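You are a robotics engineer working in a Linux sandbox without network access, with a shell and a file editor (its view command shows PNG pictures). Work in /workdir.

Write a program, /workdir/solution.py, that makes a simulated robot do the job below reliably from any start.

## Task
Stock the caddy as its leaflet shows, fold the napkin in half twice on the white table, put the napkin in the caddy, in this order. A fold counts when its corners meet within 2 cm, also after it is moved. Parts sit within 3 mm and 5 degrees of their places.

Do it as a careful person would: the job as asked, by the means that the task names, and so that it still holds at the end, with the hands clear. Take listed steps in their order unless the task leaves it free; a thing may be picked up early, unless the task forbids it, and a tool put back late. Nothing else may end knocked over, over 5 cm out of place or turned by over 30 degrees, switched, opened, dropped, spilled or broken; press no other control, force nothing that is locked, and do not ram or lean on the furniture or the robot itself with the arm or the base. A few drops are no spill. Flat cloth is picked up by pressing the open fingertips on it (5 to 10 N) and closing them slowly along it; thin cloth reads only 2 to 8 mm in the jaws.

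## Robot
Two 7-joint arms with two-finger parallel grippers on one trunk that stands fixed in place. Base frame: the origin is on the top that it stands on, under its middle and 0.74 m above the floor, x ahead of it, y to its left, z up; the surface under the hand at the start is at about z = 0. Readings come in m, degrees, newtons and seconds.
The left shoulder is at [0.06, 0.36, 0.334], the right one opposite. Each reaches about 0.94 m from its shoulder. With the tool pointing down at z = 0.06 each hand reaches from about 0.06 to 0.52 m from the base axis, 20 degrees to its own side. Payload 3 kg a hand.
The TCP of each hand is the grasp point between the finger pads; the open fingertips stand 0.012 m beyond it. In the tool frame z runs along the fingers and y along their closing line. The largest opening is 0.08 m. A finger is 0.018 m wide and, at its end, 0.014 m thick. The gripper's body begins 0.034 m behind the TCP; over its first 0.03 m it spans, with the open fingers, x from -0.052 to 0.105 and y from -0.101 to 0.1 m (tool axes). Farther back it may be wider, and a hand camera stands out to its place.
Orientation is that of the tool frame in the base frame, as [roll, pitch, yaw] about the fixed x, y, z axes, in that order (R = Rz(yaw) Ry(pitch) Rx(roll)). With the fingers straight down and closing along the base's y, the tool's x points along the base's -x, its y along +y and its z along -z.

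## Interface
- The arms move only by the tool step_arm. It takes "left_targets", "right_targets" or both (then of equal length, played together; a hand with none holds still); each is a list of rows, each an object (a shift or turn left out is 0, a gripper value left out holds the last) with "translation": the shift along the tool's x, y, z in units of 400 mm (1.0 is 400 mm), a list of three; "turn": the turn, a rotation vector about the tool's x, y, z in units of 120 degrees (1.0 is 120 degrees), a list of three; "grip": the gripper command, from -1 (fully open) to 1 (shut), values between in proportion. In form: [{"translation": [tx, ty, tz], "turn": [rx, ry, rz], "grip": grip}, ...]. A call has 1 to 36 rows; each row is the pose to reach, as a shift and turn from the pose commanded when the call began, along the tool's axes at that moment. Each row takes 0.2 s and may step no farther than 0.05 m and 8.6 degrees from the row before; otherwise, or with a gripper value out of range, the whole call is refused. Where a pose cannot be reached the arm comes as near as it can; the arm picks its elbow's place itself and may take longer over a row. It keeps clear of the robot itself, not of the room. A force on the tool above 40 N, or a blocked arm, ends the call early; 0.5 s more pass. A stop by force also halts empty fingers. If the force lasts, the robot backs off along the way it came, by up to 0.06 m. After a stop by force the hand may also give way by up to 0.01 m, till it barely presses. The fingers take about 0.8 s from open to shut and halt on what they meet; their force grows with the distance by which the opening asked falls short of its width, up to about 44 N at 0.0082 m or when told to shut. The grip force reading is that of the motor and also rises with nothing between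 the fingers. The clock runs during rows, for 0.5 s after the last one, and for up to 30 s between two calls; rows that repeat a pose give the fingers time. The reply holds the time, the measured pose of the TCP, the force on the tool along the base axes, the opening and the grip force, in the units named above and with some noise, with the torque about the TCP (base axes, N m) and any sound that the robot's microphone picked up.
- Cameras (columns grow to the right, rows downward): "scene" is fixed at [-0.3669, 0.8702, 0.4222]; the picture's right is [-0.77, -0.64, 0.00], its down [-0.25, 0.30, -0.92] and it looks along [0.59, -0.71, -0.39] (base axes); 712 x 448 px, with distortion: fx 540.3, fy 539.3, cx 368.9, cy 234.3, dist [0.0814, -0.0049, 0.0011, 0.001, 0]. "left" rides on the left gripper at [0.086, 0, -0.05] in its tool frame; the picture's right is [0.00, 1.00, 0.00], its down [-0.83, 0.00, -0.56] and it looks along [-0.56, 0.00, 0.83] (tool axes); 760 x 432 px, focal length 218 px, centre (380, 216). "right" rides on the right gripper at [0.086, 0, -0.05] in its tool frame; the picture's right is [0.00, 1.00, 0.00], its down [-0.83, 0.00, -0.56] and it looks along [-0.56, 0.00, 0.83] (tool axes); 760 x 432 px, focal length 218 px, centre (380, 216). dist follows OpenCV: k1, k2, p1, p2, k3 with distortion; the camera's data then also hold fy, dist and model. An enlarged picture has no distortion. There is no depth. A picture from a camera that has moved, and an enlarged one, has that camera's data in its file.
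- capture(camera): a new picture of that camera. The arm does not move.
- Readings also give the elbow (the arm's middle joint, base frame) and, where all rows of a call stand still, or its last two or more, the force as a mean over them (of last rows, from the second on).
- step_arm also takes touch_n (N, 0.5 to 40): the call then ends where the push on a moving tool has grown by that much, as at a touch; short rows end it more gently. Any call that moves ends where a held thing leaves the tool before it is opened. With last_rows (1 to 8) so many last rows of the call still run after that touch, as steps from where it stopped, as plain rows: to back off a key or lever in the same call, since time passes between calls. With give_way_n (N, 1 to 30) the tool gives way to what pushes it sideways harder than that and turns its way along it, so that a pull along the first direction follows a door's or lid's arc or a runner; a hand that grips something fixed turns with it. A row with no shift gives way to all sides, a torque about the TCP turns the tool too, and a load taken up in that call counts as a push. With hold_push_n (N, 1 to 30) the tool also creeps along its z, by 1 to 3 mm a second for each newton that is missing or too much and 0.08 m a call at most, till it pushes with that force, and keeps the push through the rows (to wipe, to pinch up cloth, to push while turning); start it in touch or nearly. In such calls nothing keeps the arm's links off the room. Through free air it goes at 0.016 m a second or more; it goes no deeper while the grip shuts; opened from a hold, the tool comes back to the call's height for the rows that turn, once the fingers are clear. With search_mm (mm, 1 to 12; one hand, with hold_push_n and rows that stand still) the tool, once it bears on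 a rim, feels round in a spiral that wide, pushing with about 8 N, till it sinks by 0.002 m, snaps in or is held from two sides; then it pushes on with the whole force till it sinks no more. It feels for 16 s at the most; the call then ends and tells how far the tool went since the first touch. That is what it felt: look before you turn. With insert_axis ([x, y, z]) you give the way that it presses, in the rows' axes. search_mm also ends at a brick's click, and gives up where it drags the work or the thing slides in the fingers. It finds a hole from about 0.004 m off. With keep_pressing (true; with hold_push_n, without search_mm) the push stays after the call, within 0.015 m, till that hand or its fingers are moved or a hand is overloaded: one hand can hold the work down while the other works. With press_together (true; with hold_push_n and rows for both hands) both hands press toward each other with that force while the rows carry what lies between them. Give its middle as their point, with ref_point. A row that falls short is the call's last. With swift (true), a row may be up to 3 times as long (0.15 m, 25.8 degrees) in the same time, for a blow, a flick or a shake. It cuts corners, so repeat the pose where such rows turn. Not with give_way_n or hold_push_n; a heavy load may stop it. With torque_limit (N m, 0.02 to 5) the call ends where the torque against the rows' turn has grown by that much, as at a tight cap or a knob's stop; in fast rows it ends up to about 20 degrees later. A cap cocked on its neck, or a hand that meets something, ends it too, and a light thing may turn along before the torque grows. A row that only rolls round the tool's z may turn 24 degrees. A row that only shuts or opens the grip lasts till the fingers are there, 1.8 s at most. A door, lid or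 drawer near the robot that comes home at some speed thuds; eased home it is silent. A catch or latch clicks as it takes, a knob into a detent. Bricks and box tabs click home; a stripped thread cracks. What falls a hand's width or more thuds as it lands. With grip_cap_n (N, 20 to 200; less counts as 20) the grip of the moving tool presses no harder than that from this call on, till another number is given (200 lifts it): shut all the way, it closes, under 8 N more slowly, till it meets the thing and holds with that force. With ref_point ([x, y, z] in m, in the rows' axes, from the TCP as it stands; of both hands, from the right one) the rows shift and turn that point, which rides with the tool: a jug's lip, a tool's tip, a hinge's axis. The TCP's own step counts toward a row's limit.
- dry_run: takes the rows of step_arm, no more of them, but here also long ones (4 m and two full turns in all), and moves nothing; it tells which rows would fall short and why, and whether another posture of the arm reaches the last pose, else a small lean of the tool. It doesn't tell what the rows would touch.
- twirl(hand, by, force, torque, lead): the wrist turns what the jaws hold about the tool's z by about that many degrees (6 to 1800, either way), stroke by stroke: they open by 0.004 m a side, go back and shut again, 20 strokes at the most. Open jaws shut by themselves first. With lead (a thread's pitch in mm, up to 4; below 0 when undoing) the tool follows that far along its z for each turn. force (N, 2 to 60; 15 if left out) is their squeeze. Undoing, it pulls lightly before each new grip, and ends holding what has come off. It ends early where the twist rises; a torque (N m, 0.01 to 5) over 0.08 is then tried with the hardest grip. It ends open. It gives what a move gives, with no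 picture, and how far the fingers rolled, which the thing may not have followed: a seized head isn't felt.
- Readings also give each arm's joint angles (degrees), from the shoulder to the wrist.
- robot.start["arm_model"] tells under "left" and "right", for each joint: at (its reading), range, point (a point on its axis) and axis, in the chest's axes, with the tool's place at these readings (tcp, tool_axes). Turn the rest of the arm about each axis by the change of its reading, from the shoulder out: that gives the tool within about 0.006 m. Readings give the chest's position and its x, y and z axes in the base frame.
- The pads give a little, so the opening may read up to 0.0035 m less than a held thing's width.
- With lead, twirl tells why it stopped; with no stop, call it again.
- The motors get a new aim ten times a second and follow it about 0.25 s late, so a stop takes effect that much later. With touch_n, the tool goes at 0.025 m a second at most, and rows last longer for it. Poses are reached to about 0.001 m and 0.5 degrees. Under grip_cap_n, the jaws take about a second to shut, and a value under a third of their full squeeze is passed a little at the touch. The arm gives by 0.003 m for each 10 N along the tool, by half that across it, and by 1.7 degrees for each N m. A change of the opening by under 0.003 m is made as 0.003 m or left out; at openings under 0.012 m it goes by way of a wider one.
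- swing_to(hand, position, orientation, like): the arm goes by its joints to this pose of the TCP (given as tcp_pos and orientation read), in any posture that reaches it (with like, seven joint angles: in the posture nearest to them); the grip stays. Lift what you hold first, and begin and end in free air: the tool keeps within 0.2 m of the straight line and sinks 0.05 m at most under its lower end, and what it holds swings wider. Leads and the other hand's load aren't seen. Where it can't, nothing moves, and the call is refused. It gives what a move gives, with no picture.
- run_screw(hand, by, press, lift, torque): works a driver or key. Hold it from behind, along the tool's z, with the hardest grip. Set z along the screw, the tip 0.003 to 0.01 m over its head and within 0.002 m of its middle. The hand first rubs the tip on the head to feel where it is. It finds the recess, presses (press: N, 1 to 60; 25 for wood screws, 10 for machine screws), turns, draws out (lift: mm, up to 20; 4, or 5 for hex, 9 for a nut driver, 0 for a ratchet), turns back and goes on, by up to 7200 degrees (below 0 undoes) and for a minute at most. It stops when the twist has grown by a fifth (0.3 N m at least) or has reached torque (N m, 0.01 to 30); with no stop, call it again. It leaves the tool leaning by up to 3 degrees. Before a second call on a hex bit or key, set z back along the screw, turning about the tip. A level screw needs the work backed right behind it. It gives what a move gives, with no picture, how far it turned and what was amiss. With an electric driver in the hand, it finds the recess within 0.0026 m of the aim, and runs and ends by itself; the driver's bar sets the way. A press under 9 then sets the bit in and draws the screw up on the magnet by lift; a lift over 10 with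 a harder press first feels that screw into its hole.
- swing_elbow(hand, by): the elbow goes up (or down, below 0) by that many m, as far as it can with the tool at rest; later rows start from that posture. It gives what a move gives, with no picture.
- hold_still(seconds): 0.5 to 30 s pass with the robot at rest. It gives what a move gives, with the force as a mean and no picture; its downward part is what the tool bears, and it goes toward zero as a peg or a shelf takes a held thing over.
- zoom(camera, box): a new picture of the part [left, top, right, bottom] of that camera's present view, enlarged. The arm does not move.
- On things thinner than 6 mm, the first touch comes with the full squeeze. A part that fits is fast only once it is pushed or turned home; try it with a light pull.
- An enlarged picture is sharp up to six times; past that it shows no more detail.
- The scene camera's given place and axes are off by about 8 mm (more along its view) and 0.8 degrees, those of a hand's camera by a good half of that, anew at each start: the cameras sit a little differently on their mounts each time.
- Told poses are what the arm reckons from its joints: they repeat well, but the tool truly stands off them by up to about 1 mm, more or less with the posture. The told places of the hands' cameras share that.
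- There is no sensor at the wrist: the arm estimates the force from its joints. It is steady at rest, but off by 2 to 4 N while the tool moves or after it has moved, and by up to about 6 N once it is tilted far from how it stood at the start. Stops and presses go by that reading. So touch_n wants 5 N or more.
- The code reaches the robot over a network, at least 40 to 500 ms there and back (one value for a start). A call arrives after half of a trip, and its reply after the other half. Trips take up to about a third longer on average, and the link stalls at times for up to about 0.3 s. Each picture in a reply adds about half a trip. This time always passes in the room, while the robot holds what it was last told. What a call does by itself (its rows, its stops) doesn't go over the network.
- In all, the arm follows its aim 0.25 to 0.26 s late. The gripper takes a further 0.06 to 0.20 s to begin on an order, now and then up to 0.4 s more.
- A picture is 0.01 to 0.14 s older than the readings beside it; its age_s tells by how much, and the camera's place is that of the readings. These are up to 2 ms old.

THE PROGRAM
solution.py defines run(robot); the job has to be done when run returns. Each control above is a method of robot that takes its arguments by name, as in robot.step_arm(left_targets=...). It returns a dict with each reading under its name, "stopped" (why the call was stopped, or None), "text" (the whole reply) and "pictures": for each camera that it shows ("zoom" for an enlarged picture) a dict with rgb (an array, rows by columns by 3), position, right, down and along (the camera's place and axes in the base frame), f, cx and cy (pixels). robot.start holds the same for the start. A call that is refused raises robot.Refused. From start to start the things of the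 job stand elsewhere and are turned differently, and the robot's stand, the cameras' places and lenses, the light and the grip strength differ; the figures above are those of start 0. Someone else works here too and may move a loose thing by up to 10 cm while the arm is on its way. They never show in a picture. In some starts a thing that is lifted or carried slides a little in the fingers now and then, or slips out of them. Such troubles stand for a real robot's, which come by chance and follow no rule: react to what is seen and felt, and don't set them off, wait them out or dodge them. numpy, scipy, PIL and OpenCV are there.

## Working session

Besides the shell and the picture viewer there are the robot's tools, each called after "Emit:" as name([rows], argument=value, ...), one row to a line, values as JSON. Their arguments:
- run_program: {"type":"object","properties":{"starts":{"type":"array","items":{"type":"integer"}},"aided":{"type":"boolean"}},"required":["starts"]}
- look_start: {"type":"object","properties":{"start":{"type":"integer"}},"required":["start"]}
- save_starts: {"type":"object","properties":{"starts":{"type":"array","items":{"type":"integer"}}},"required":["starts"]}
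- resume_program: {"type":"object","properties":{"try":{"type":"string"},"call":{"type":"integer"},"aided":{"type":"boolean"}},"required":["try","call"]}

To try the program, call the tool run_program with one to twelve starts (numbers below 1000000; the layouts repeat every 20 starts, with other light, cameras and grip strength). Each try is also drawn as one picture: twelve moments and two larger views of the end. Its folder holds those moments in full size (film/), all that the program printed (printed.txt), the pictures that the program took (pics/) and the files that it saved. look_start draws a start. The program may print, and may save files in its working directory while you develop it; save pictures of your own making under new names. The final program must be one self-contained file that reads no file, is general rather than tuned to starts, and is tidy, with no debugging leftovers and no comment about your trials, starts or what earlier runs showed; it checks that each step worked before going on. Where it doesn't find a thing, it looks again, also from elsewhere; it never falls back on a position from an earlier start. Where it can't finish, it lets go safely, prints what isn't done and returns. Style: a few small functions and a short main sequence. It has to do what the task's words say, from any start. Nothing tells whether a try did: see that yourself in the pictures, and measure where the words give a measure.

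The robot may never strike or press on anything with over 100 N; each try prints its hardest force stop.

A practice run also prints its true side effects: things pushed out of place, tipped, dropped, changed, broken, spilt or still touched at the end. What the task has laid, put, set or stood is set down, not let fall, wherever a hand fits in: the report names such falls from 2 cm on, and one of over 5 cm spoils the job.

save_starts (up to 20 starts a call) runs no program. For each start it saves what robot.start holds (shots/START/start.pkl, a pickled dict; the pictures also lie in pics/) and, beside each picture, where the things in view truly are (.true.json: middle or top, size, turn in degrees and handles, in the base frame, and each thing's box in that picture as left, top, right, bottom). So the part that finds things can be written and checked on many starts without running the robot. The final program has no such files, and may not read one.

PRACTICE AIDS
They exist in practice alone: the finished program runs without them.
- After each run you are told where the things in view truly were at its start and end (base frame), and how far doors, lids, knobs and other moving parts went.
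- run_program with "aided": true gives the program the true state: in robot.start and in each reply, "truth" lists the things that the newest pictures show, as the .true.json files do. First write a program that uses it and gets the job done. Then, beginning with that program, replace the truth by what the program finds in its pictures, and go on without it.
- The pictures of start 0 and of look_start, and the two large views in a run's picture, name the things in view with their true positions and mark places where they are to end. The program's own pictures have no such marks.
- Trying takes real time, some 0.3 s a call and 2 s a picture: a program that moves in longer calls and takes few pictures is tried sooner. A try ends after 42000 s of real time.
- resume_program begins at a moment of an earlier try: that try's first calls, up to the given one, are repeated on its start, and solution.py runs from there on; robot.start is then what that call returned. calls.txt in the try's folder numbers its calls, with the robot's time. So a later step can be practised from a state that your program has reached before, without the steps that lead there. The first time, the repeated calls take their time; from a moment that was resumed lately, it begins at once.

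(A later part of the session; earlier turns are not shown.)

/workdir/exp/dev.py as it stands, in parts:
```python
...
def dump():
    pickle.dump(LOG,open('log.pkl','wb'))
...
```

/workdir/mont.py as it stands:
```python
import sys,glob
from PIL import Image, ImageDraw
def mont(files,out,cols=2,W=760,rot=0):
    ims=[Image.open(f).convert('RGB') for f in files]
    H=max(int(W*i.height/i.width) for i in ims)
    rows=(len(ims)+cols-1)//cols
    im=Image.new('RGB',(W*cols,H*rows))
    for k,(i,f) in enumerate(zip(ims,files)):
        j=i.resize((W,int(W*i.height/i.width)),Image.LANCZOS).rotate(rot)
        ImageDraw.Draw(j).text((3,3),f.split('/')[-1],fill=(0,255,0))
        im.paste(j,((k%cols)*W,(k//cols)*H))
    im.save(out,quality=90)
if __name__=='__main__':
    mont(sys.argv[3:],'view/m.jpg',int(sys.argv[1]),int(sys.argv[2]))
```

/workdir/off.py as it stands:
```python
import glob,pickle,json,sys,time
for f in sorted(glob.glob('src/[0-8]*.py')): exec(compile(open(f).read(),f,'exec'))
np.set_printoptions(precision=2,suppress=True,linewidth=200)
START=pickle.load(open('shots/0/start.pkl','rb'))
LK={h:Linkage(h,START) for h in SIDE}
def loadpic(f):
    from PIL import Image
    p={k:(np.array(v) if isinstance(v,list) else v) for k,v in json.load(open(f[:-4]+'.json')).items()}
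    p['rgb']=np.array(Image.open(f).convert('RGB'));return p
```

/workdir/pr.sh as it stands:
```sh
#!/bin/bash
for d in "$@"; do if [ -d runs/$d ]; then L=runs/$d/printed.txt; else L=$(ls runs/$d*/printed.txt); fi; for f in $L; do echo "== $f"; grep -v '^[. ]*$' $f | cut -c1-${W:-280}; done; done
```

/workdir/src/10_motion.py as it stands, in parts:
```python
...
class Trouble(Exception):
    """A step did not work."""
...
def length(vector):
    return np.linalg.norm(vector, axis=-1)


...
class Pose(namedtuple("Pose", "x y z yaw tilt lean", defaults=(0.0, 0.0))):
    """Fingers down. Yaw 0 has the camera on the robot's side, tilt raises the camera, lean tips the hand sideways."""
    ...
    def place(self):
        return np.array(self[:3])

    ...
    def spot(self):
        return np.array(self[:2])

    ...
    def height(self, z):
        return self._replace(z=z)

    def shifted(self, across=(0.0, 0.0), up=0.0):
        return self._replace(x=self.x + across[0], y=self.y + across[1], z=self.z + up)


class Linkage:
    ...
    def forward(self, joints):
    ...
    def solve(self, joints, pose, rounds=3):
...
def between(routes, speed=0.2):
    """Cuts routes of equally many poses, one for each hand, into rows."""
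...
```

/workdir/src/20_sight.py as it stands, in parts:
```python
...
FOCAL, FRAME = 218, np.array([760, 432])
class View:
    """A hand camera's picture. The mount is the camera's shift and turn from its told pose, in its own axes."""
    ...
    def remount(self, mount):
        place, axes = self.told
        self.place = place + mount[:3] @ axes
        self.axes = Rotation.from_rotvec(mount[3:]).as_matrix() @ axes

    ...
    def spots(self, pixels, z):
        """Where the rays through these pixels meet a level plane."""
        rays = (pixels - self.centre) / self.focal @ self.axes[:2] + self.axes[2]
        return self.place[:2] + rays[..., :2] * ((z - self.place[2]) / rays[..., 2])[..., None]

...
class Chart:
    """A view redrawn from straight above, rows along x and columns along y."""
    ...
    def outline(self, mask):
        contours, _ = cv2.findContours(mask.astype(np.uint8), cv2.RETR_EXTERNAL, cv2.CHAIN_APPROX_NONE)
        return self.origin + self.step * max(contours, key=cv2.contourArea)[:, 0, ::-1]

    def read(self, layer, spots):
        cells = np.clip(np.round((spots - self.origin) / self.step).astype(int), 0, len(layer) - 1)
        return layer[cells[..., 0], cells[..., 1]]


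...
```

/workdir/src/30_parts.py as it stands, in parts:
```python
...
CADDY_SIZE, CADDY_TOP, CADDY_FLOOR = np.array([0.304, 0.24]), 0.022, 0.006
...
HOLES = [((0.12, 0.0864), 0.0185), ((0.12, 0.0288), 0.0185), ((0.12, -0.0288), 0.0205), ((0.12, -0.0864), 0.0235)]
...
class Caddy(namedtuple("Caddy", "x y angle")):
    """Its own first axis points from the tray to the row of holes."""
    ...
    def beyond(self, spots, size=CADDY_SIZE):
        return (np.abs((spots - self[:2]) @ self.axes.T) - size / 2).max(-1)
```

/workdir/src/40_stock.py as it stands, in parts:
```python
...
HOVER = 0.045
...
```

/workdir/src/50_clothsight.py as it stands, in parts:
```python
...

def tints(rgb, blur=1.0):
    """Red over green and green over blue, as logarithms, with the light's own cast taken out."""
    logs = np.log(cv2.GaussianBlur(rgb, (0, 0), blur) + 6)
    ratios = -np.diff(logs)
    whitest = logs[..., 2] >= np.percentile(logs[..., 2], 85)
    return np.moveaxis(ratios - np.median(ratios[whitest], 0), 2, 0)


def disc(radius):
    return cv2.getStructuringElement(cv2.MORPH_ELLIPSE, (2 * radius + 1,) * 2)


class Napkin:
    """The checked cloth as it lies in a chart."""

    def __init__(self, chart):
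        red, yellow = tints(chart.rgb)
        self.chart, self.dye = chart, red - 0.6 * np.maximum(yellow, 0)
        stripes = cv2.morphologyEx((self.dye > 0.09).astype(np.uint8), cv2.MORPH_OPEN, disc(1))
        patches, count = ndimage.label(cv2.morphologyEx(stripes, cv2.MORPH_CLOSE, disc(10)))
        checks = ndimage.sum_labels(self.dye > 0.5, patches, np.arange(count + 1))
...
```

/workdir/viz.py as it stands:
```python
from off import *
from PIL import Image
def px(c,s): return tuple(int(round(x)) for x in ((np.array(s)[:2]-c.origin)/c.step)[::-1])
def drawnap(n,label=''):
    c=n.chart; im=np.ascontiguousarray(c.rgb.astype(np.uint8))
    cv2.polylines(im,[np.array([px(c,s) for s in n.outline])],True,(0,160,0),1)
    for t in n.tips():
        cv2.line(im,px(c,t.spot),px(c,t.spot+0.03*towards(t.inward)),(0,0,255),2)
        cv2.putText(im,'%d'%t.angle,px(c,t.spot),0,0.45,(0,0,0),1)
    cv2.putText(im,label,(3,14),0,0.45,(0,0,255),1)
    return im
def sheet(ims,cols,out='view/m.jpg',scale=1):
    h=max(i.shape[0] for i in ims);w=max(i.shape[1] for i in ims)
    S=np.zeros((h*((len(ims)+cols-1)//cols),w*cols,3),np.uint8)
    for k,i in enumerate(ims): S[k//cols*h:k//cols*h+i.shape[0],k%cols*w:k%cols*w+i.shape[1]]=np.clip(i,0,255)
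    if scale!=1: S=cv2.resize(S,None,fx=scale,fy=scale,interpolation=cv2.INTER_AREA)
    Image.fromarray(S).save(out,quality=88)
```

```bash
cd /workdir && W=230 ./pr.sh 014 | sed -E 's/array//; s/ +/ /g'
```

```text
== runs/014_start20/printed.txt
salt shaker t 33.5 e0 [-0.2 0.3 -0.2] gap 0.0347 inhand (([0.1, 0.2, 0.3]), 0) e1 [0.1 0. ] z [np.float64(-0.2)] ([0.477, -0.434], 0, 0.006)
pepper shaker t 52.6 e0 [ 0.7 0.5 -0.1] gap 0.0347 inhand (([-1. , -0.4, -0.7]), 0) e1 [-0.2 -0.3] z [np.float64(0.1)] ([0.477, -0.492], 0, 0.006)
sauce bottle t 70.6 e0 [ 0. -0.4 0.1] gap 0.017 inhand (([ 0.3, -0.1, 0. ]), 0) e1 [-0.4 0.4] z [np.float64(0.0)] ([0.478, -0.549], 0, 0.006)
honey pot t 88.5 e0 [-0.2 0.6 0.3] gap 0.0446 inhand (([-0.6, -0.4, -0.8]), 1) e1 [-0.3 -0.2] z [np.float64(0.4)] ([0.478, -0.607], 0, 0.006)
EXC Trouble('the right arm cannot make a move safely') [('run', 453), ('main', 496), ('move', 185), ('travel', 173)]
real 258.0097427368164 13:59:37
== runs/014_start21/printed.txt
salt shaker t 31.3 e0 [ 0.2 -0.1 0.3] gap 0.0347 inhand (([-0.1, 0.4, 0. ]), 0) e1 [-0.1 0.2] z [np.float64(0.0)] ([0.477, -0.433], 0, 0.006)
pepper shaker t 47.5 e0 [-0.2 -0.2 0.3] gap 0.0347 inhand (([ 0.7, -0.1, -0.2]), 1) e1 [0.1 0.1] z [np.float64(-0.1)] ([0.477, -0.491], 0, 0.006)
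sauce bottle t 65.4 e0 [ 0.5 -0.5 -1. ] gap 0.0169 inhand (([ 0.6, -1. , 1.4]), 1) e1 [0.2 0.3] z [np.float64(-0.9)] ([0.478, -0.55], 0, 0.006)
honey pot t 80.7 e0 [-0.2 -0.3 0.2] gap 0.0447 inhand (([ 0.2, -0.3, -0.4]), 1) e1 [0.2 0.5] z [np.float64(0.3)] ([0.478, -0.606], 0, 0.006)
EXC Trouble('the right arm cannot make a move safely') [('run', 453), ('main', 496), ('move', 185), ('travel', 173)]
real 240.22143030166626 13:59:19
== runs/014_start22/printed.txt
salt shaker t 38.8 e0 [ 0. 0.3 -0.6] gap 0.0347 inhand (([ 0.2, -0.3, 0.6]), 0) e1 [-0.2 -0.3] z [np.float64(-0.7)] ([0.477, -0.434], 0, 0.006)
pepper shaker t 58.5 e0 [0.4 0.3 0.2] gap 0.0347 inhand (([-0.5, -0.3, 0.2]), 0) e1 [0.4 0.1] z [np.float64(0.0)] ([0.477, -0.491], 0, 0.006)
sauce bottle t 76.4 e0 [-0.3 0. 0.2] gap 0.0172 inhand (([-0.4, -0.7, 0. ]), 0) e1 [ 0.2 -0.1] z [np.float64(0.0)] ([0.477, -0.549], 0, 0.006)
honey pot t 91.9 e0 [-0.1 0. 0. ] gap 0.0445 inhand (([ 0.3, -0.6, -0.9]), 0) e1 [0.3 0. ] z [np.float64(-0.1)] ([0.477, -0.607], 0, 0.006)
EXC Trouble('the right arm cannot make a move safely') [('run', 453), ('main', 496), ('move', 185), ('travel', 173)]
real 270.77115416526794 13:59:49
== runs/014_start23/printed.txt
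salt shaker t 40.5 e0 [-0.3 0.2 0. ] gap 0.0346 inhand (([ 0.2, -0.7, -0.3]), 0) e1 [-0.4 0.1] z [np.float64(0.4)] ([0.477, -0.434], 0, 0.006)
pepper shaker t 60.6 e0 [0.8 0.1 1. ] gap 0.0346 inhand (([-0.8, 0. , -1.4]), 1) e1 [-0.2 0.3] z [np.float64(0.7)] ([0.477, -0.491], 0, 0.006)
sauce bottle t 77.6 e0 [-0.2 0.3 -0.2] gap 0.0169 inhand (([-0.2, -0.5, -0.1]), 1) e1 [ 0. -0.2] z [np.float64(-0.4)] ([0.477, -0.55], 0, 0.006)
honey pot t 99.0 e0 [-0.1 -0.8 0.5] gap 0.0446 inhand (([ 0.1, 0.6, -0.4]), 0) e1 [-0.3 -0.5] z [np.float64(0.4)] ([0.478, -0.606], 0, 0.006)
EXC Trouble('the right arm cannot make a move safely') [('run', 453), ('main', 496), ('move', 185), ('travel', 173)]
real 290.09988379478455 14:00:09
== runs/014_start24/printed.txt
salt shaker t 40.0 e0 [ 0. -0.2 1. ] gap 0.0347 inhand (([-0.7, 0.6, -0.2]), 0) e1 [-0.6 -0.3] z [np.float64(0.7)] ([0.477, -0.433], 0, 0.006)
pepper shaker t 57.5 e0 [ 0. -0.1 -0.2] gap 0.0347 inhand (([-0.2, 0.1, 0.5]), 1) e1 [ 0.2 -0.2] z [np.float64(-0.4)] ([0.477, -0.491], 0, 0.006)
sauce bottle t 75.2 e0 [0.7 0.3 0.1] gap 0.017 inhand (([-0.3, 0.7, -0.3]), 0) e1 [-0.1 -0.3] z [np.float64(0.8)] ([0.477, -0.549], 0, 0.006)
honey pot t 93.9 e0 [-0.2 0.1 0.4] gap 0.0446 inhand (([0.5, 0.5, 0. ]), 0) e1 [-0.3 -0.1] z [np.float64(0.4)] ([0.478, -0.607], 0, 0.006)
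EXC Trouble('the right arm cannot make a move safely') [('run', 453), ('main', 496), ('move', 185), ('travel', 173)]
real 281.3465721607208 14:00:23
== runs/014_start25/printed.txt
salt shaker t 41.1 e0 [ 0.7 0.5 -0.3] gap 0.0348 inhand (([-0.7, 0.4, 0.1]), 0) e1 [0.5 0.2] z [np.float64(12.4), np.float64(-0.1)] ([0.478, -0.434], 0, 0.006)
pepper shaker t 58.4 e0 [-0.2 -0.1 0.4] gap 0.0345 inhand (([-1.3, 0.8, -0.8]), 1) e1 [0.1 0.2] z [np.float64(0.2)] ([0.477, -0.49], 0, 0.006)
sauce bottle t 75.0 e0 [-0.1 -0.1 -0.5] gap 0.0171 inhand (([-1.1, -0.7, -0.5]), 0) e1 [-0.2 0.2] z [np.float64(0.2)] ([0.477, -0.549], 0, 0.006)
honey pot t 94.1 e0 [-0.5 0.4 -0.3] gap 0.0444 inhand (([-0.9, 0. , -1.9]), 1) e1 [ 0.1 -0.7] z [np.float64(2.1)] ([0.476, -0.607], 0, 0.006)
EXC Trouble('the right arm cannot make a move safely') [('run', 453), ('main', 496), ('move', 185), ('travel', 173)]
real 277.3414876461029 13:59:55
== runs/014_start26/printed.txt
salt shaker t 31.1 e0 [0. 0.3 0.4] gap 0.0347 inhand (([ 0.1, 0. , -0.9]), 1) e1 [-0.3 -0.2] z [np.float64(0.4)] ([0.477, -0.434], 0, 0.006)
pepper shaker t 47.8 e0 [ 0.3 0.1 -0.1] gap 0.0347 inhand (([ 0.2, -0.1, -0.1]), 0) e1 [0.3 0.6] z [np.float64(0.0)] ([0.477, -0.492], 0, 0.006)
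sauce bottle t 64.5 e0 [ 0.2 -0.6 -0.1] gap 0.017 inhand (([-0.7, 0.2, 0.7]), 0) e1 [-0.6 -0.6] z [np.float64(-0.1)] ([0.477, -0.548], 0, 0.006)
honey pot t 81.0 e0 [0.1 0.1 0.1] gap 0.0445 inhand (([ 1.2, 0.2, -0.1]), 0) e1 [ 0.4 -0.1] z [np.float64(-0.2)] ([0.478, -0.606], 0, 0.006)
EXC Trouble('the right arm cannot make a move safely') [('run', 453), ('main', 496), ('move', 185), ('travel', 173)]
real 249.296480178833 13:59:27
== runs/014_start27/printed.txt
salt shaker t 35.5 e0 [-0.7 0.4 0. ] gap 0.0346 inhand (([ 0.7, -0.4, 0.2]), 1) e1 [-0.3 0. ] z [np.float64(0.4)] ([0.477, -0.434], 0, 0.006)
pepper shaker t 53.3 e0 [-0.3 0.2 -0.1] gap 0.0346 inhand (([ 0.3, -0.3, 0.5]), 1) e1 [ 0. -0.4] z [np.float64(-0.3)] ([0.477, -0.492], 0, 0.006)
sauce bottle t 69.1 e0 [ 0.1 -0.3 -0.2] gap 0.0169 inhand (([-0.1, 0.1, 0.6]), 0) e1 [-0.8 0.2] z [np.float64(-0.1)] ([0.477, -0.548], 0, 0.006)
honey pot t 86.8 e0 [ 0.2 0.1 -0.5] gap 0.0445 inhand (([0.2, 0.7, 0.5]), 1) e1 [-0.1 -0.1] z [np.float64(-0.3)] ([0.478, -0.606], 0, 0.006)
EXC Trouble('the right arm cannot make a move safely') [('run', 453), ('main', 496), ('move', 185), ('travel', 173)]
real 260.277978181839 14:00:00
```

```bash
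cd /workdir && python3 - <<'E'
from off import *
L=LK['right'];print(L.model['range'].T)
log=pickle.load(open('runs/014_start20/log.pkl','rb'))
for i,(n,kw,now) in enumerate(log):
    if n=='zoom':
        q=np.array(now['right_joint angles']); print(i+1,np.array(now['right_tcp_pos']),q,now['right_elbow'],np.round(1000*(L.forward(q)[0]-now['right_tcp_pos'])))
p0=Pose(0.477,-0.606,0.1,-65,0)
pick=Pose(.328,-.48,.034,-90,5)
tr=between([[p0,p0.height(.16),pick.shifted(.2*(p0.spot-pick.spot)).height(.16),pick.shifted(up=HOVER)]])[0]
for x in tr:
    q=L.solve(q,x);print(np.round(x,2),q,L.forward(q)[3][3])
E
```

```text
[[-164.  -99. -164.    6. -164.  -33. -209.]
 [ 164.   99.  164.  174.  164.  179.  119.]]
5 [ 0.41 -0.53  0.21] [  -1.8  -21.1  -29.   163.5  -37.8   25.  -127. ] [0.0121, -0.398, 0.655] [ 0. -0.  1.]
7 [ 0.4  -0.51  0.21] [ -9.2 -13.6  -5.6 153.9 -33.1  52.  -51.1] [0.064, -0.3688, 0.6599] [ 0. -0.  0.]
9 [ 0.43 -0.52  0.21] [-12.4   2.1  -7.2 133.9  -9.5  72.8 -14.6] [0.149, -0.3901, 0.647] [-0. -0.  0.]
11 [ 0.38 -0.51  0.21] [-17.  -14.1  -9.6 152.5   3.   55.5  17.3] [0.0581, -0.374, 0.66] [0. 0. 0.]
13 [ 0.4  -0.45  0.2 ] [-21.  -21.2   6.1 163.8   3.5  37.2  71.7] [0.0281, -0.3381, 0.658] [0. 1. 0.]
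15 [ 0.4  -0.45  0.1 ] [-11.7  -0.4  -2.6 164.4  -0.4  16.1  16. ] [0.138, -0.38, 0.6512] [-0.  0.  0.]
19 [ 0.48 -0.43  0.13] [ -9.    2.8  -0.9 152.   -0.2  25.3  20.1] [0.1562, -0.3771, 0.646] [0. 0. 1.]
24 [ 0.48 -0.43  0.1 ] [ -8.6   8.   -1.4 151.7   0.2  20.5  19.7] [0.1841, -0.381, 0.6351] [0. 0. 0.]
26 [ 0.4  -0.52  0.1 ] [-21.8   2.5  -3.  160.2   1.3  17.2  93.8] [0.1471, -0.4001, 0.6459] [-0.  1. -0.]
32 [ 0.48 -0.49  0.13] [-16.3   4.7  -1.  149.5  -0.2  26.  102.9] [0.163, -0.392, 0.642] [ 0.  1. -1.]
38 [ 0.48 -0.49  0.1 ] [-15.4   9.5  -1.8 149.4   0.7  20.6 102.3] [0.188, -0.398, 0.6321] [1. 0. 1.]
40 [ 0.4  -0.59  0.16] [-20.9  -3.9 -13.6 153.5  -1.5  30.4  26.9] [0.108, -0.399, 0.655] [0. 0. 0.]
46 [ 0.48 -0.55  0.16] [-15.6   2.5  -8.6 145.6   0.9  32.   35.2] [0.1481, -0.398, 0.6459] [-0.  0. -0.]
53 [ 0.48 -0.55  0.16] [-15.5   2.6  -8.9 145.5   1.   31.9  34.5] [0.1491, -0.3979, 0.6459] [-0. -0.  0.]
55 [ 0.33 -0.56  0.1 ] [-21.9  -3.4 -15.9 167.7  -4.4  15.7  31.4] [0.1069, -0.4039, 0.6539] [1. 0. 0.]
61 [ 0.48 -0.61  0.13] [-15.6  11.1 -14.4 140.2   6.2  29.6  29.9] [0.1889, -0.4171, 0.6291] [-0.  0.  0.]
68 [ 0.48 -0.61  0.1 ] [-15.6  15.1 -13.8 140.4   8.5  25.   28.3] [0.208, -0.422, 0.618] [ 0.  1. -0.]
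[  0.48  -0.61   0.13 -65.     0.     0.  ] [-14.41  10.36 -15.54 140.6    5.6   29.53  30.44] [ 0.19 -0.41  0.63]
[  0.48  -0.61   0.16 -65.     0.     0.  ] [-13.78   6.06 -16.54 140.37   3.08  33.85  32.23] [ 0.16 -0.41  0.64]
[  0.45  -0.58   0.16 -71.25   1.25   0.  ] [-12.8    0.75 -17.02 147.01   1.9   33.22  39.85] [ 0.14 -0.4   0.65]
[  0.42  -0.56   0.16 -77.5    2.5    0.  ] [-12.54  -4.84 -16.94 153.56   0.83  32.74  47.42] [ 0.11 -0.39  0.66]
[  0.39  -0.53   0.16 -83.75   3.75   0.  ] [-12.99 -10.82 -16.25 160.09   0.1   32.47  54.78] [ 0.07 -0.39  0.66]
[  0.36  -0.51   0.16 -90.     5.     0.  ] [-14.02 -17.39 -15.01 166.66  -0.07  32.54  61.8 ] [ 0.04 -0.38  0.66]
[  0.35  -0.5    0.13 -90.     5.     0.  ] [-12.67 -13.71 -15.6  169.32   1.73  26.25  60.67] [ 0.06 -0.38  0.66]
[  0.34  -0.49   0.11 -90.     5.     0.  ] [ -9.97  -8.91 -16.71 171.4    5.77  19.46  58.1 ] [ 0.08 -0.39  0.66]
[  0.33  -0.48   0.08 -90.     5.     0.  ] [ -4.06  -2.8  -18.55 172.54  17.33  12.59  50.46] [ 0.12 -0.39  0.65]
```

```bash
cd /workdir && ls runs/014_start20/pics | grep png | tr '\n' ' '; rm -f view/m.jpg; python3 mont.py 4 400 $(ls runs/014_start25/pics/*.png | tail -n +4 | head -20)
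```

```text
000_left.png 000_right.png 000_scene.png 003_right.png 006_zoom.png 008_zoom.png 011_zoom.png 013_zoom.png 015_zoom.png 018_zoom.png 022_zoom.png 028_zoom.png 031_zoom.png 038_zoom.png 045_zoom.png 048_zoom.png 055_zoom.png 063_zoom.png 065_zoom.png 073_zoom.png 081_zoom.png 
```

View /workdir/view/m.jpg

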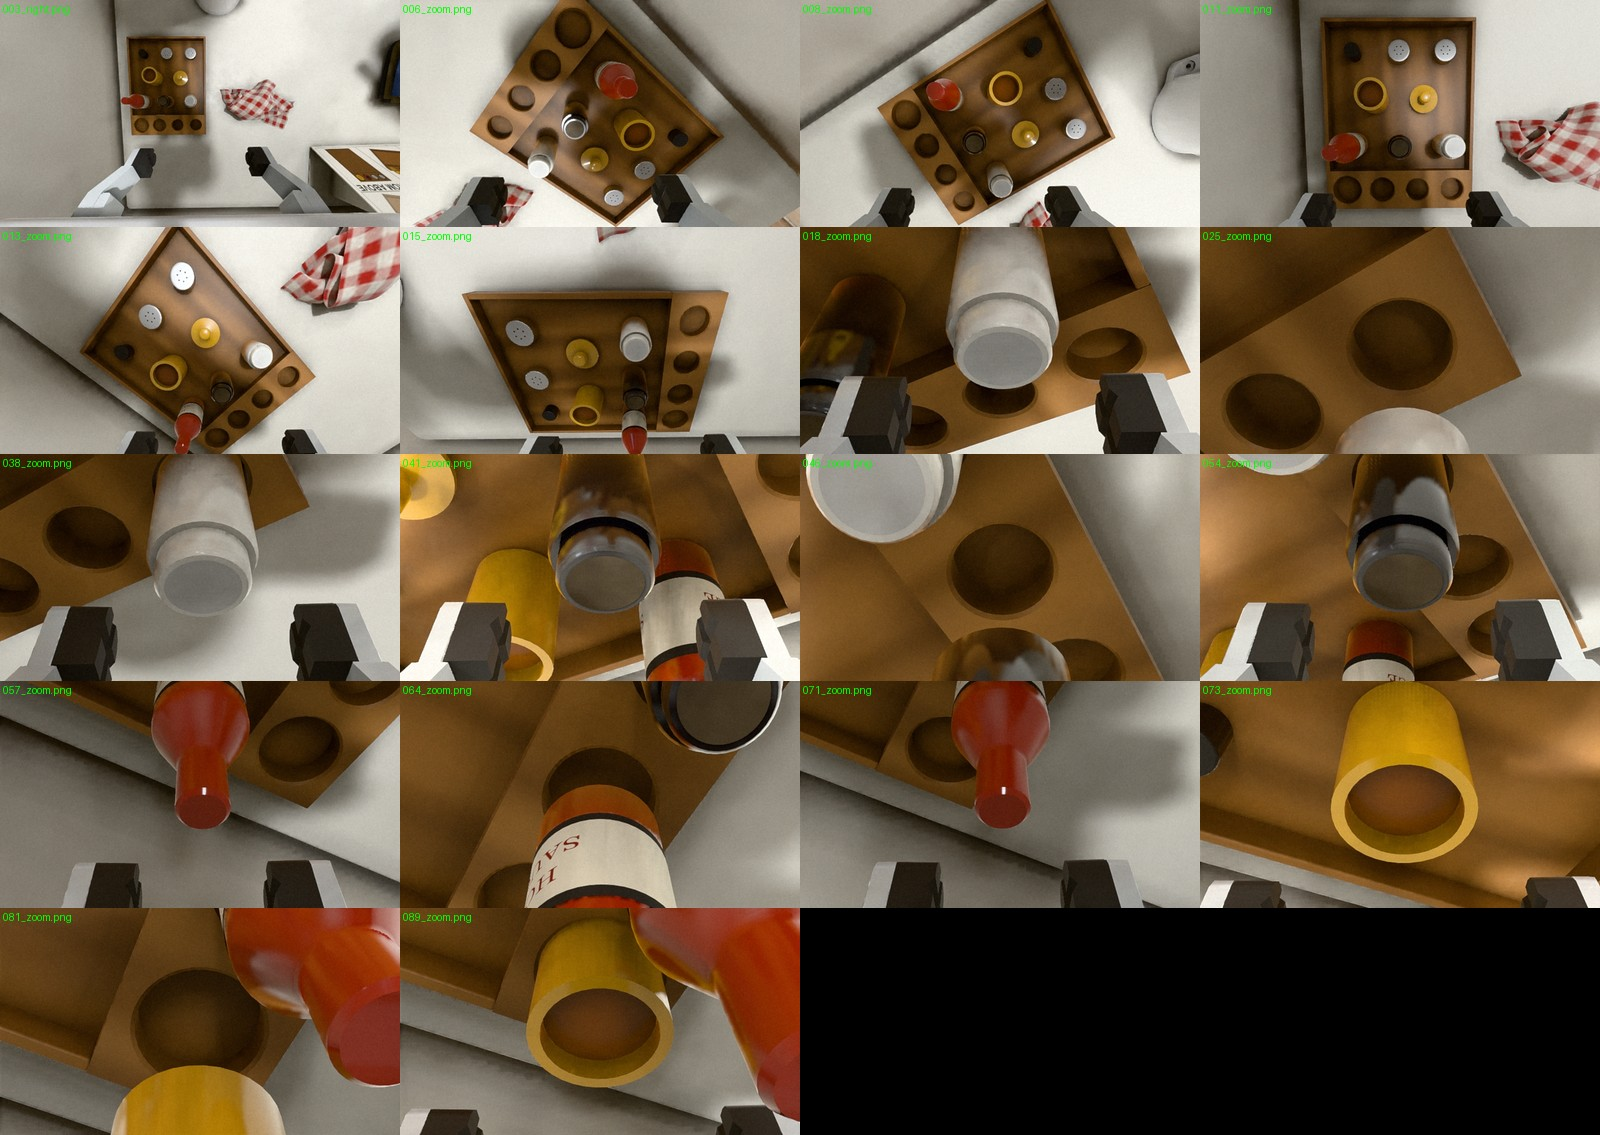

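```bash
cd /workdir && cat > src/35_partsight.py <<'E'


def wooden(rgb):
    red, yellow = tints(rgb)
    wood = cv2.morphologyEx(((red > 0.12) & (yellow > 0.25)).astype(np.uint8), cv2.MORPH_OPEN, disc(2))
    return cv2.morphologyEx(wood, cv2.MORPH_CLOSE, disc(3))


def ring_scores(chart, radius):
    """For each cell, how much of a circle round it shows as an edge; 1 is all of it."""
    logs = np.log(cv2.GaussianBlur(chart.rgb, (0, 0), 1.0) + 15)
    slopes = np.gradient(logs, axis=0) + 1j * np.gradient(logs, axis=1)
    edges = (slopes ** 2).sum(-1)
    edges /= cv2.dilate(np.abs(edges), disc(2)) + 4e-4
    span = np.arange(-int(radius / chart.step) - 3, int(radius / chart.step) + 4)
    around = span[:, None] + 1j * span
    weights = np.exp(-(np.abs(around) - radius / chart.step) ** 2 / 0.8)
    kernel = weights / weights.sum() * np.exp(2j * np.angle(around))
    return cv2.filter2D(edges.real, -1, kernel.real) + cv2.filter2D(edges.imag, -1, kernel.imag)


def best_spot(chart, scores):
    peak = np.unravel_index(scores.argmax(), scores.shape)
    weights = np.maximum(scores - 0.8 * scores.max(), 0) * (length(chart.grid - chart.grid[peak]) < 3 * chart.step)
    return np.average(chart.grid.reshape(-1, 2), 0, weights.ravel() + 1e-12), scores.max()


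def rough_caddy(view):
    """The wooden rectangle of the right size, turned so that its holes match."""
    chart = Chart(view, view.place[:2], 0.45, CADDY_TOP, 0.0015)
    patches, count = ndimage.label(wooden(chart.rgb))
    for patch in range(1, count + 1):
        middle, size, angle = cv2.minAreaRect(np.float32(chart.outline(patches == patch)))
        if np.abs(sorted(size, reverse=True) - CADDY_SIZE).max() < 0.025:
            holes = cv2.dilate(ring_scores(chart, 0.02), disc(6))
            ways = [Caddy(*middle, angle + 90 * (size[0] < size[1]) + turn) for turn in (0, 180)]
            return max(ways, key=lambda caddy: sum(chart.read(holes, caddy.spot(own)) for own, _ in HOLES))
    return None


def fit_caddy(views, caddy, mount):
    """Fits the caddy to its outlines. Views from several sides also show how the camera sits on its mount."""
    outlines = []
    for view in views:
        contours, _ = cv2.findContours(wooden(view.rgb), cv2.RETR_EXTERNAL, cv2.CHAIN_APPROX_NONE)
        pixels = max(contours, key=cv2.contourArea)[::5, 0]
        outlines.append(pixels[((pixels > 2) & (pixels < FRAME - 3)).all(1)])

    def misses(guess):
        fitted, found = Caddy(*guess[:3]), []
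        for view, pixels in zip(views, outlines):
            view.remount(guess[5:])
            found.append(np.minimum(*(fitted.beyond(view.spots(pixels, z), guess[3:5]) for z in (0, CADDY_TOP))))
        return np.concatenate(found)

    guess = np.r_[caddy, CADDY_SIZE, mount]
    free = len(guess) if len(views) > 2 else 5
    for scale in (0.004, 0.0005):
        guess[:free] = least_squares(lambda some: misses(np.r_[some, guess[free:]]), guess[:free],
                                     loss="cauchy", f_scale=scale, x_scale="jac", max_nfev=25).x
    if np.median(np.abs(misses(guess))) > 0.001:
        raise Trouble("the caddy's outline does not fit")
    return Caddy(*guess[:3]), guess[5:]
E
python3 - <<'E'
s=open('/workdir/src/50_clothsight.py').read()
i=s.index('def tints');j=s.index('class Napkin')
blk=s[i:j]
open('/workdir/src/50_clothsight.py','w').write(s[:i]+s[j:])
open('/workdir/src/20_sight.py','a').write('\n\n'+blk.rstrip()+'\n')
E
cat >> off.py <<'E'
def metas(d):
    out=[]
    for n,kind,part,tr in pickle.load(open(d+'/meta.pkl','rb')):
        out.append((kind,part,glob.glob(f'{d}/pics/{n:03d}_*.png')[0],tr))
    return out
E
cat > /tmp/cal.py <<'E'
from off import *
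import off
M={}
_ls=off.least_squares
def ls(*a,**k):
    global R
    R=_ls(*a,**k);return R
off.least_squares=ls
for d in sorted(glob.glob('runs/014*')):
    m=metas(d); t=time.time()
    c0=rough_caddy(View(loadpic(m[0][2]),np.zeros(6)))
    vs=[View(loadpic(f),np.zeros(6)) for k,_,f,_ in m if k=='survey']
    c,mt=fit_caddy(vs,c0,np.zeros(6)); M[d]=mt
    print(d[-7:],np.round(1000*(c0[:2]-np.array([.357,-.52]))),round(c0.angle,1),'|',1000*(c[:2]-np.array([.357,-.52])),round(c.angle,2),1000*R.x[3:5],1000*mt[:3],np.degrees(mt[3:]),'res %.2f'%(1000*np.median(abs(R.fun))),R.nfev,'%.1fs'%(time.time()-t))
pickle.dump(M,open('/tmp/mounts.pkl','wb'))
E
python3 - < /tmp/cal.py
```

```text
Traceback (most recent call last):
  File "<stdin>", line 10, in <module>
  File "/workdir/off.py", line 13, in metas
    out.append((kind,part,glob.glob(f'{d}/pics/{n:03d}_*.png')[0],tr))
                          ~~~~~~~~~~~~~~~~~~~~~~~~~~~~~~~~~~~~^^^
IndexError: list index out of range
```

```bash
cd /workdir && head -12 runs/014_start20/calls.txt | cut -c1-200; python3 - <<'E'
import pickle
print([(n,k) for n,k,_,_ in pickle.load(open('runs/014_start20/meta.pkl','rb'))])
E
```

```text
1 2.6 s swing_to
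2 4.2 s swing_to
3 4.4 s capture
4 8.8 s step_arm
5 9.0 s zoom
6 11.7 s step_arm
7 11.9 s zoom
8 14.5 s step_arm
9 14.7 s zoom
10 16.8 s step_arm
11 17.0 s zoom
12 19.2 s step_arm
[(3, 'overview'), (5, 'survey'), (7, 'survey'), (9, 'survey'), (11, 'survey'), (13, 'survey'), (15, 'source'), (19, 'target'), (24, 'placed'), (26, 'source'), (32, 'target'), (38, 'placed'), (40, 'source'), (46, 'target'), (53, 'placed'), (55, 'source'), (61, 'target'), (68, 'placed')]
```

```bash
cd /workdir && python3 - <<'E'
s=open('off.py').read()
s=s[:s.index('def metas')]+'''def metas(d):
    fs=sorted(glob.glob(d+'/pics/*.png'),key=lambda f:int(f.split('/')[-1].split('_')[0]))[3:]
    return [(kind,part,f,tr) for (n,kind,part,tr),f in zip(pickle.load(open(d+'/meta.pkl','rb')),fs)]
'''
open('off.py','w').write(s)
E
python3 - < /tmp/cal.py
```

```text
start20 [ -0. -13.] 360.0 | [40.49 -0.89] 315.28 [2.39 1.3 ] [  0.17  -0.1  270.25] [-14.34  28.15 -39.77] res 0.08 15 0.8s
start21 [  1. -19.] 360.0 | [40.32 -1.28] 381.63 [1.51 0.96] [ -0.67   0.22 270.38] [  3.24 -14.58   7.85] res 0.10 25 0.7sTraceback (most recent call last):
  File "<stdin>", line 13, in <module>
  File "src/35_partsight.py", line 59, in fit_caddy
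    guess[:free] = least_squares(lambda some: misses(np.r_[some, guess[free:]]), guess[:free],
                   ~~~~~~~~~~~~~^^^^^^^^^^^^^^^^^^^^^^^^^^^^^^^^^^^^^^^^^^^^^^^^^^^^^^^^^^^^^^
                                 loss="cauchy", f_scale=scale, x_scale="jac", max_nfev=25).x
                                 ^^^^^^^^^^^^^^^^^^^^^^^^^^^^^^^^^^^^^^^^^^^^^^^^^^^^^^^^^
  File "<stdin>", line 7, in ls
    return func(*args, **kwargs)
    raise ValueError("Initial guess is outside of provided bounds")
ValueError: Initial guess is outside of provided bounds
```

```bash
cd /workdir && python3 - <<'E'
s=open('src/35_partsight.py').read()
i=s.index('    def misses')
s=s[:i]+'''    def misses(change):
        fitted, found = Caddy(*(caddy + change[:3] * (1, 1, 100))), []
        for view, pixels in zip(views, outlines):
            view.remount(mount + change[4:] * (len(views) > 2))
            found.append(np.minimum(*(fitted.beyond(view.spots(pixels, z)) for z in (0, CADDY_TOP))) - change[3])
        return np.concatenate([*found, 0.05 * change[3:]])

    change = np.zeros(10)
    for scale in (0.004, 0.0005):
        change = least_squares(misses, change, bounds=(-0.04, 0.04), loss="cauchy", f_scale=scale, x_scale=0.002).x
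    if np.median(np.abs(misses(change))) > 0.001:
        raise Trouble("the caddy's outline does not fit")
    return Caddy(*(caddy + change[:3] * (1, 1, 100))), mount + change[4:] * (len(views) > 2)
'''
s=s.replace("ndimage.label(wooden(chart.rgb))","ndimage.label(cv2.morphologyEx(np.uint8(ndimage.binary_fill_holes(wooden(chart.rgb))), cv2.MORPH_OPEN, disc(15)))")
open('src/35_partsight.py','w').write(s)
E
sed -i 's/R.x\[3:5\]/R.x[3:4]/' /tmp/cal.py; python3 - < /tmp/cal.py
```

```text
start20 [-0. -1.] 360.0 | [ 2.12 -2.43] 361.32 [-4.49] [-3.94  1.89  0.5 ] [-0.05 -0.96  1.34] res 0.91 29 0.8sTraceback (most recent call last):
  File "<stdin>", line 13, in <module>
  File "src/35_partsight.py", line 60, in fit_caddy
    raise Trouble("the caddy's outline does not fit")
off.Trouble: the caddy's outline does not fit
```

```bash
cd /workdir && python3 - <<'E'
s=open('src/35_partsight.py').read()
s=s.replace('''    for scale in (0.004, 0.0005):
        change = least_squares(misses, change, bounds=(-0.04, 0.04), loss="cauchy", f_scale=scale, x_scale=0.002).x
''','''    for scale in np.geomspace(0.01, 0.0006, 12):
        miss = misses(change)
        weights = 1 / (1 + (miss / scale) ** 2)
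        slopes = np.array([misses(change + nudge) - miss for nudge in 1e-5 * np.eye(10)]) * 1e5 * weights
        change -= np.linalg.solve(slopes @ slopes.T + 0.1 * np.eye(10), slopes @ (weights * miss) + 0.1 * change)
''').replace("np.concatenate([*found, 0.05 * change[3:]])","np.concatenate(found)")
open('src/35_partsight.py','w').write(s)
E
cat > /tmp/cal.py <<'E'
from off import *
M={}
for d in sorted(glob.glob('runs/014*')):
    m=metas(d); t=time.time()
    c0=rough_caddy(View(loadpic(m[0][2]),np.zeros(6)))
    vs=[View(loadpic(f),np.zeros(6)) for k,_,f,_ in m if k=='survey']
    try: c,mt=fit_caddy(vs,c0,np.zeros(6)); M[d]=mt
    except Trouble as e: print(e); continue
    print(d[-7:],np.round(1000*(c0[:2]-np.array([.357,-.52]))),round(c0.angle,1),'|',1000*(c[:2]-np.array([.357,-.52])),round(c.angle,2),1000*mt[:3],np.degrees(mt[3:]),'%.1fs'%(time.time()-t))
pickle.dump(M,open('/tmp/mounts.pkl','wb'))
E
python3 - < /tmp/cal.py
python3 - <<'E'
from viz import *
ims=[]
for d in sorted(glob.glob('runs/014*'))[:4]:
    for k,_,f,_ in metas(d)[1:6:2]:
        v=View(loadpic(f),np.zeros(6)); w=wooden(v.rgb)
        im=v.rgb.astype(np.uint8).copy()
        cv2.drawContours(im,cv2.findContours(w,cv2.RETR_EXTERNAL,cv2.CHAIN_APPROX_NONE)[0],-1,(0,255,0),1); ims.append(im)
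sheet(ims,3,scale=0.65)
E
```

```text
start20 [-0. -1.] 360.0 | [ 2.06 -1.56] 359.96 [-0.81  1.32 -1.91] [ 0.07 -0.32  0.05] 0.5s
the caddy's outline does not fit
the caddy's outline does not fit
the caddy's outline does not fit
the caddy's outline does not fit
the caddy's outline does not fit
the caddy's outline does not fit
start27 [8. 0.] 360.0 | [ 0.12 -0.16] 359.8 [-1.75 -5.54  2.92] [-0.37 -0.04  0.24] 0.4s
```

View /workdir/view/m.jpg

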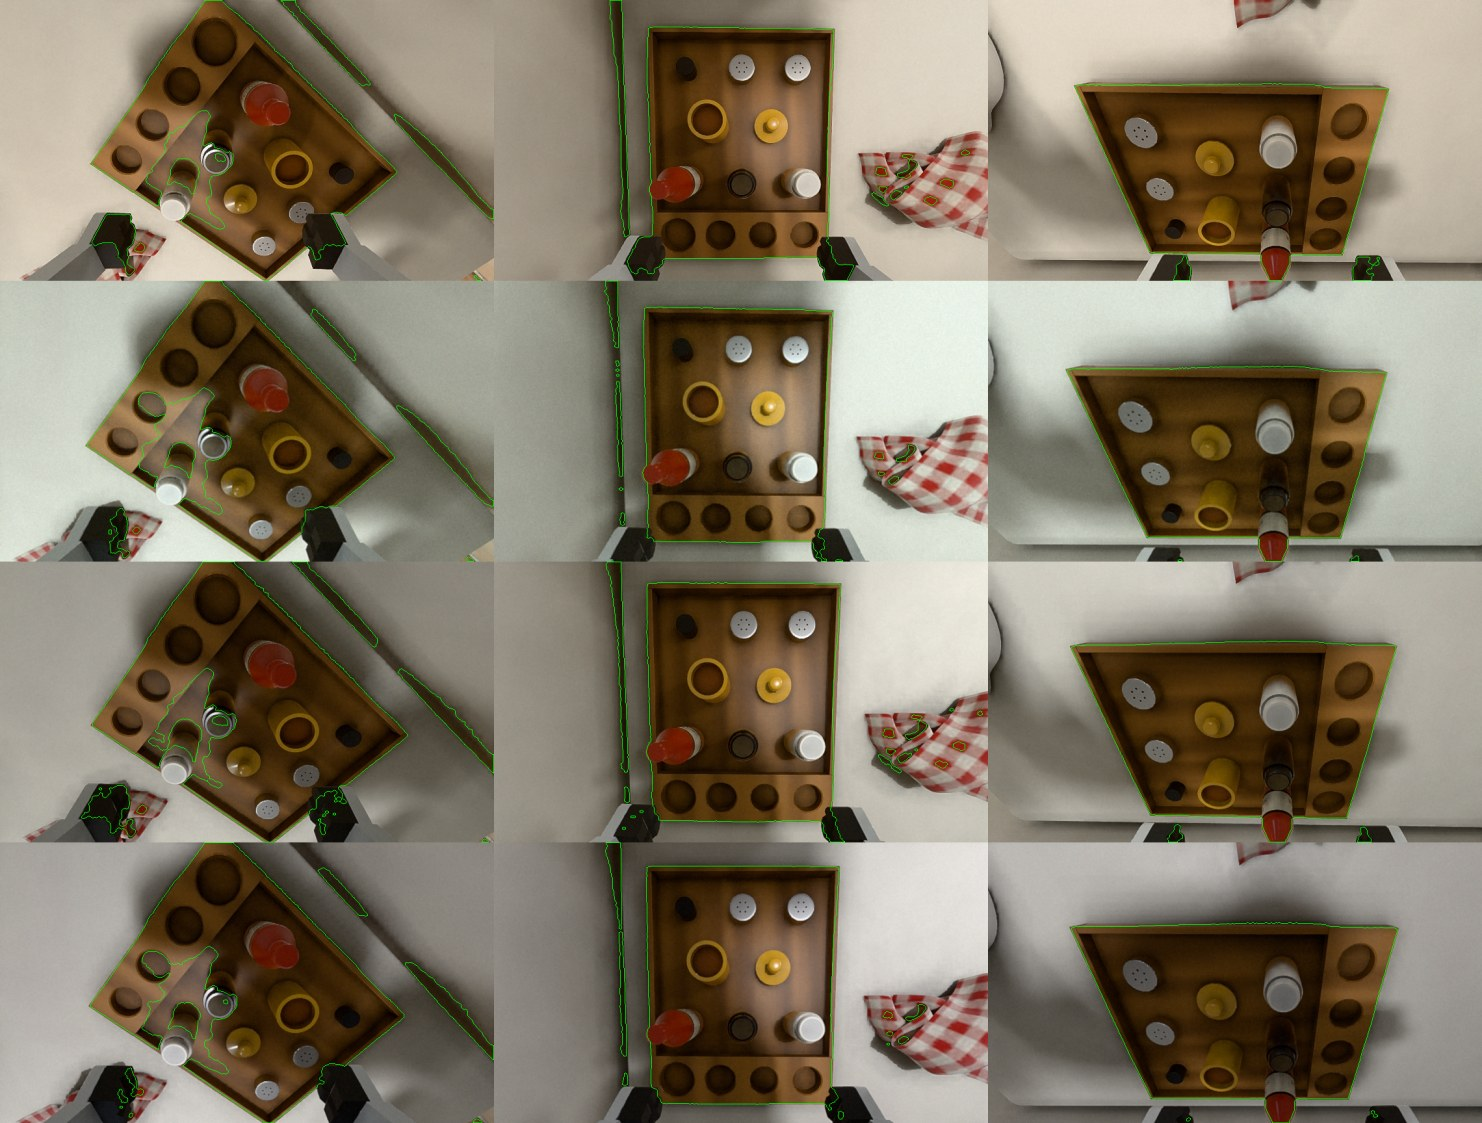

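```bash
cd /workdir && cat > /tmp/ba.py <<'E'
from off import *
F={'salt':((.402,-.447),.074,.015),'pepper':((.402,-.52),.074,.015),'bottle':((.402,-.593),.121,.009),'pot':((.328,-.56),.056,.0225),'lid':((.328,-.48),.016,.0225),
'c1':((.254,-.447),.021,.0165),'c2':((.254,-.52),.021,.0165),'bc':((.254,-.593),.024,.012)}
for i,(o,r) in enumerate(HOLES): F[f'h{i}']=((.357+o[0],-.52+o[1]),.022,r+.0005)
def ring(v,s,z,r,reach,step=0.0005):
    c=Chart(v,s,reach+r+0.003,z,step); sc=ring_scores(c,r)*(length(c.grid-s)<reach); return best_spot(c,sc)
M={}
for d in sorted(glob.glob('runs/014*')):
    m=metas(d); t=time.time()
    vs=[View(loadpic(f),np.zeros(6)) for k,_,f,_ in m if k=='survey']
    Z=np.array([f[1] for f in F.values()]); T=np.array([f[0] for f in F.values()])
    found=[[ring(v,np.array(s),z,r,0.014) for s,z,r in F.values()] for v in vs]
    px=[v.pixels(np.c_[[s for s,_ in fo],Z]) for v,fo in zip(vs,found)]
    SC=np.array([[s for _,s in fo] for fo in found])
    def spots(mt):
        for v in vs: v.remount(mt)
        return np.array([v.spots(p,Z) for v,p in zip(vs,px)])
    def mis(mt):
        s=spots(mt); return np.r_[(s-np.median(s,0)).ravel(),0.03*mt]
    r=least_squares(mis,np.zeros(6),loss='soft_l1',f_scale=0.0003,x_scale=0.003)
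    s=spots(r.x);M[d]=r.x
    print(d[-7:],1000*r.x[:3],np.degrees(r.x[3:]),'%.1fs'%(time.time()-t))
    print('  err',*['%s%s'%(k,np.round(1000*e,1)) for k,e in zip(F,np.median(s,0)-T)])
    if d[-1] in '01':
        print(np.round(1000*length(s-np.median(s,0)),1)); print(SC)
pickle.dump(M,open('/tmp/mounts.pkl','wb'))
E
python3 - < /tmp/ba.py | sed -E 's/ +/ /g'
```

```text
start20 [-0.1 4.72 -3.92] [-0.58 -0.25 0.42] 0.9s
 err salt[ 0.7 -2.6] pepper[-0.1 -0.6] bottle[1.4 1.3] pot[ 1.8 -0.6] lid[ 1.8 -1.4] c1[ 2.1 -2. ] c2[ 2.4 -1.2] bc[ 2.3 -0.4] h0[ 0.1 -0.8] h1[ 0.6 -0.3] h2[ 0.6 -0.1] h3[ 0.8 -0.5]
[[6.3 4.8 0.5 0.3 0.7 0.9 0.6 0.8 0.4 0.8 0.3 0.2]
 [0.2 1.5 0.7 0.5 0.5 0.8 0.5 0.9 0.7 0.5 0.5 0.4]
 [0.2 0.2 1.4 0.4 0. 0.3 0.1 1. 0. 0. 0.4 0.3]
 [3.1 3.4 3.3 0.5 0.7 0.2 0.4 0.5 0.1 0.3 0.6 0.3]
 [3.1 7.6 8. 0.3 0.7 0. 0.3 0.6 0.3 0.5 0.6 0.2]]
[[0.33 0.47 0.38 0.52 0.58 0.66 0.55 0.46 0.51 0.62 0.42 0.39]
 [0.44 0.53 0.46 0.53 0.61 0.66 0.75 0.41 0.49 0.55 0.44 0.48]
 [0.48 0.5 0.29 0.52 0.53 0.77 0.79 0.39 0.48 0.55 0.41 0.44]
 [0.47 0.51 0.25 0.58 0.48 0.61 0.78 0.43 0.48 0.51 0.45 0.49]
 [0.53 0.42 0. 0.54 0.63 0.71 0.7 0.47 0.58 0.48 0.47 0.46]]
start21 [ 2.65 -0.54 -5.64] [-0.17 -0.4 -0.42] 0.7s
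 err salt[ 1.3 -0.7] pepper[-1.1 -0.2] bottle[-0.1 0.6] pot[-0.8 -0.5] lid[0.6 0.6] c1[0.3 1.8] c2[-0.6 1.4] bc[-1.4 1. ] h0[ 2.2 -0.7] h1[ 1.4 -1.1] h2[ 1.1 -2.3] h3[-0.3 -3.2]
[[1. 2.3 0.3 1.3 0.7 0.9 0.4 1.1 0.4 0.3 1.2 0.8]
 [3.1 2.4 0.6 0.8 0.5 0.6 0.5 0. 0.6 0.8 1. 0.3]
 [0. 0. 0.3 0.5 0.2 0.2 0.1 0.5 0.9 0.6 0.3 0.7]
 [1.9 2.7 3.8 0.3 0.4 0.2 0.2 0.1 0.4 0.1 0.2 0.1]
 [1.8 7.4 4.9 0.1 0.6 0.4 0.3 2.3 0. 0.3 0.6 3.5]]
[[0.33 0.52 0.46 0.72 0.71 0.67 0.59 0.43 0.52 0.6 0.55 0.45]
 [0.45 0.5 0.45 0.76 0.75 0.76 0.53 0.5 0.49 0.56 0.5 0.44]
 [0.51 0.58 0.33 0.73 0.77 0.76 0.72 0.45 0.5 0.48 0.53 0.44]
 [0.46 0.43 0.22 0.73 0.77 0.81 0.66 0.48 0.51 0.54 0.49 0.47]
 [0.52 0.36 0. 0.69 0.73 0.48 0.5 0.55 0.49 0.5 0.54 0.42]]
start22 [1.98 2.84 3.27] [-0.11 0.84 0.53] 0.7s
 err salt[ 0.7 -1.3] pepper[-0.2 -0.1] bottle[0.9 2.8] pot[ 2.2 -0.5] lid[ 1.8 -1.1] c1[ 2.5 -2. ] c2[ 2.4 -1.3] bc[ 3.2 -0.1] h0[-1. -0.7] h1[-0.4 0.4] h2[0.2 0.8] h3[-0.2 0.9]
start23 [-1.42 1.46 -1.82] [-0.08 0.17 -0.39] 0.7s
 err salt[2.4 1.2] pepper[0.5 0.1] bottle[1.2 0.7] pot[1.2 0. ] lid[2.2 1.2] c1[1.8 2.1] c2[1.3 1.3] bc[1.1 1.1] h0[3. 0.2] h1[3. 0.5] h2[ 2.8 -0.6] h3[ 1.8 -2.3]
start24 [4.55 4.31 6.21] [-0.72 -0.69 -0.38] 0.6s
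 err salt[-0.4 -3.2] pepper[-1.5 0.1] bottle[0.7 4.4] pot[2. 0.9] lid[ 1.9 -1.2] c1[ 3.6 -2. ] c2[ 3.8 -0.6] bc[4.1 1.9] h0[-2.9 -2.7] h1[-2.4 -0.5] h2[-2. 0.4] h3[-2.5 1.6]
start25 [-1.82 4.41 1.74] [-0.04 -0.59 0.31] 0.6s
 err salt[-0.2 0.2] pepper[-0.7 1.2] bottle[1.6 3.6] pot[ 2. -0.4] lid[ 0.8 -0.4] c1[ 0.7 -1.8] c2[ 1.8 -1.5] bc[ 3.2 -0.5] h0[-1.7 1.8] h1[-0.3 2.7] h2[0.7 2.7] h3[1.3 2.4]
start26 [-1.93 4.61 0.74] [-0.17 -0.55 0.67] 0.7s
 err salt[-1. -2.6] pepper[-1. 0.2] bottle[1.5 2.5] pot[ 2.4 -0.2] lid[ 1. -1.7] c1[ 1.8 -3.5] c2[ 3. -2.] bc[ 4.5 -0.1] h0[-2.4 -0.2] h1[-1.6 0.9] h2[-0.7 1.3] h3[-0.3 2.8]
start27 [ 1.69 -4.88 -11.1 ] [-0.55 0.53 -0.68] 0.6s
 err salt[1. 3.9] pepper[-1.9 0.8] bottle[-1.8 -2.4] pot[-4.5 -0.2] lid[-2.3 3.6] c1[-4.8 6.8] c2[-6.5 3.7] bc[-8. 0.5] h0[4.1 2.1] h1[2.9 0.8] h2[ 1.9 -2.1] h3[ 0.8 -5. ]
```

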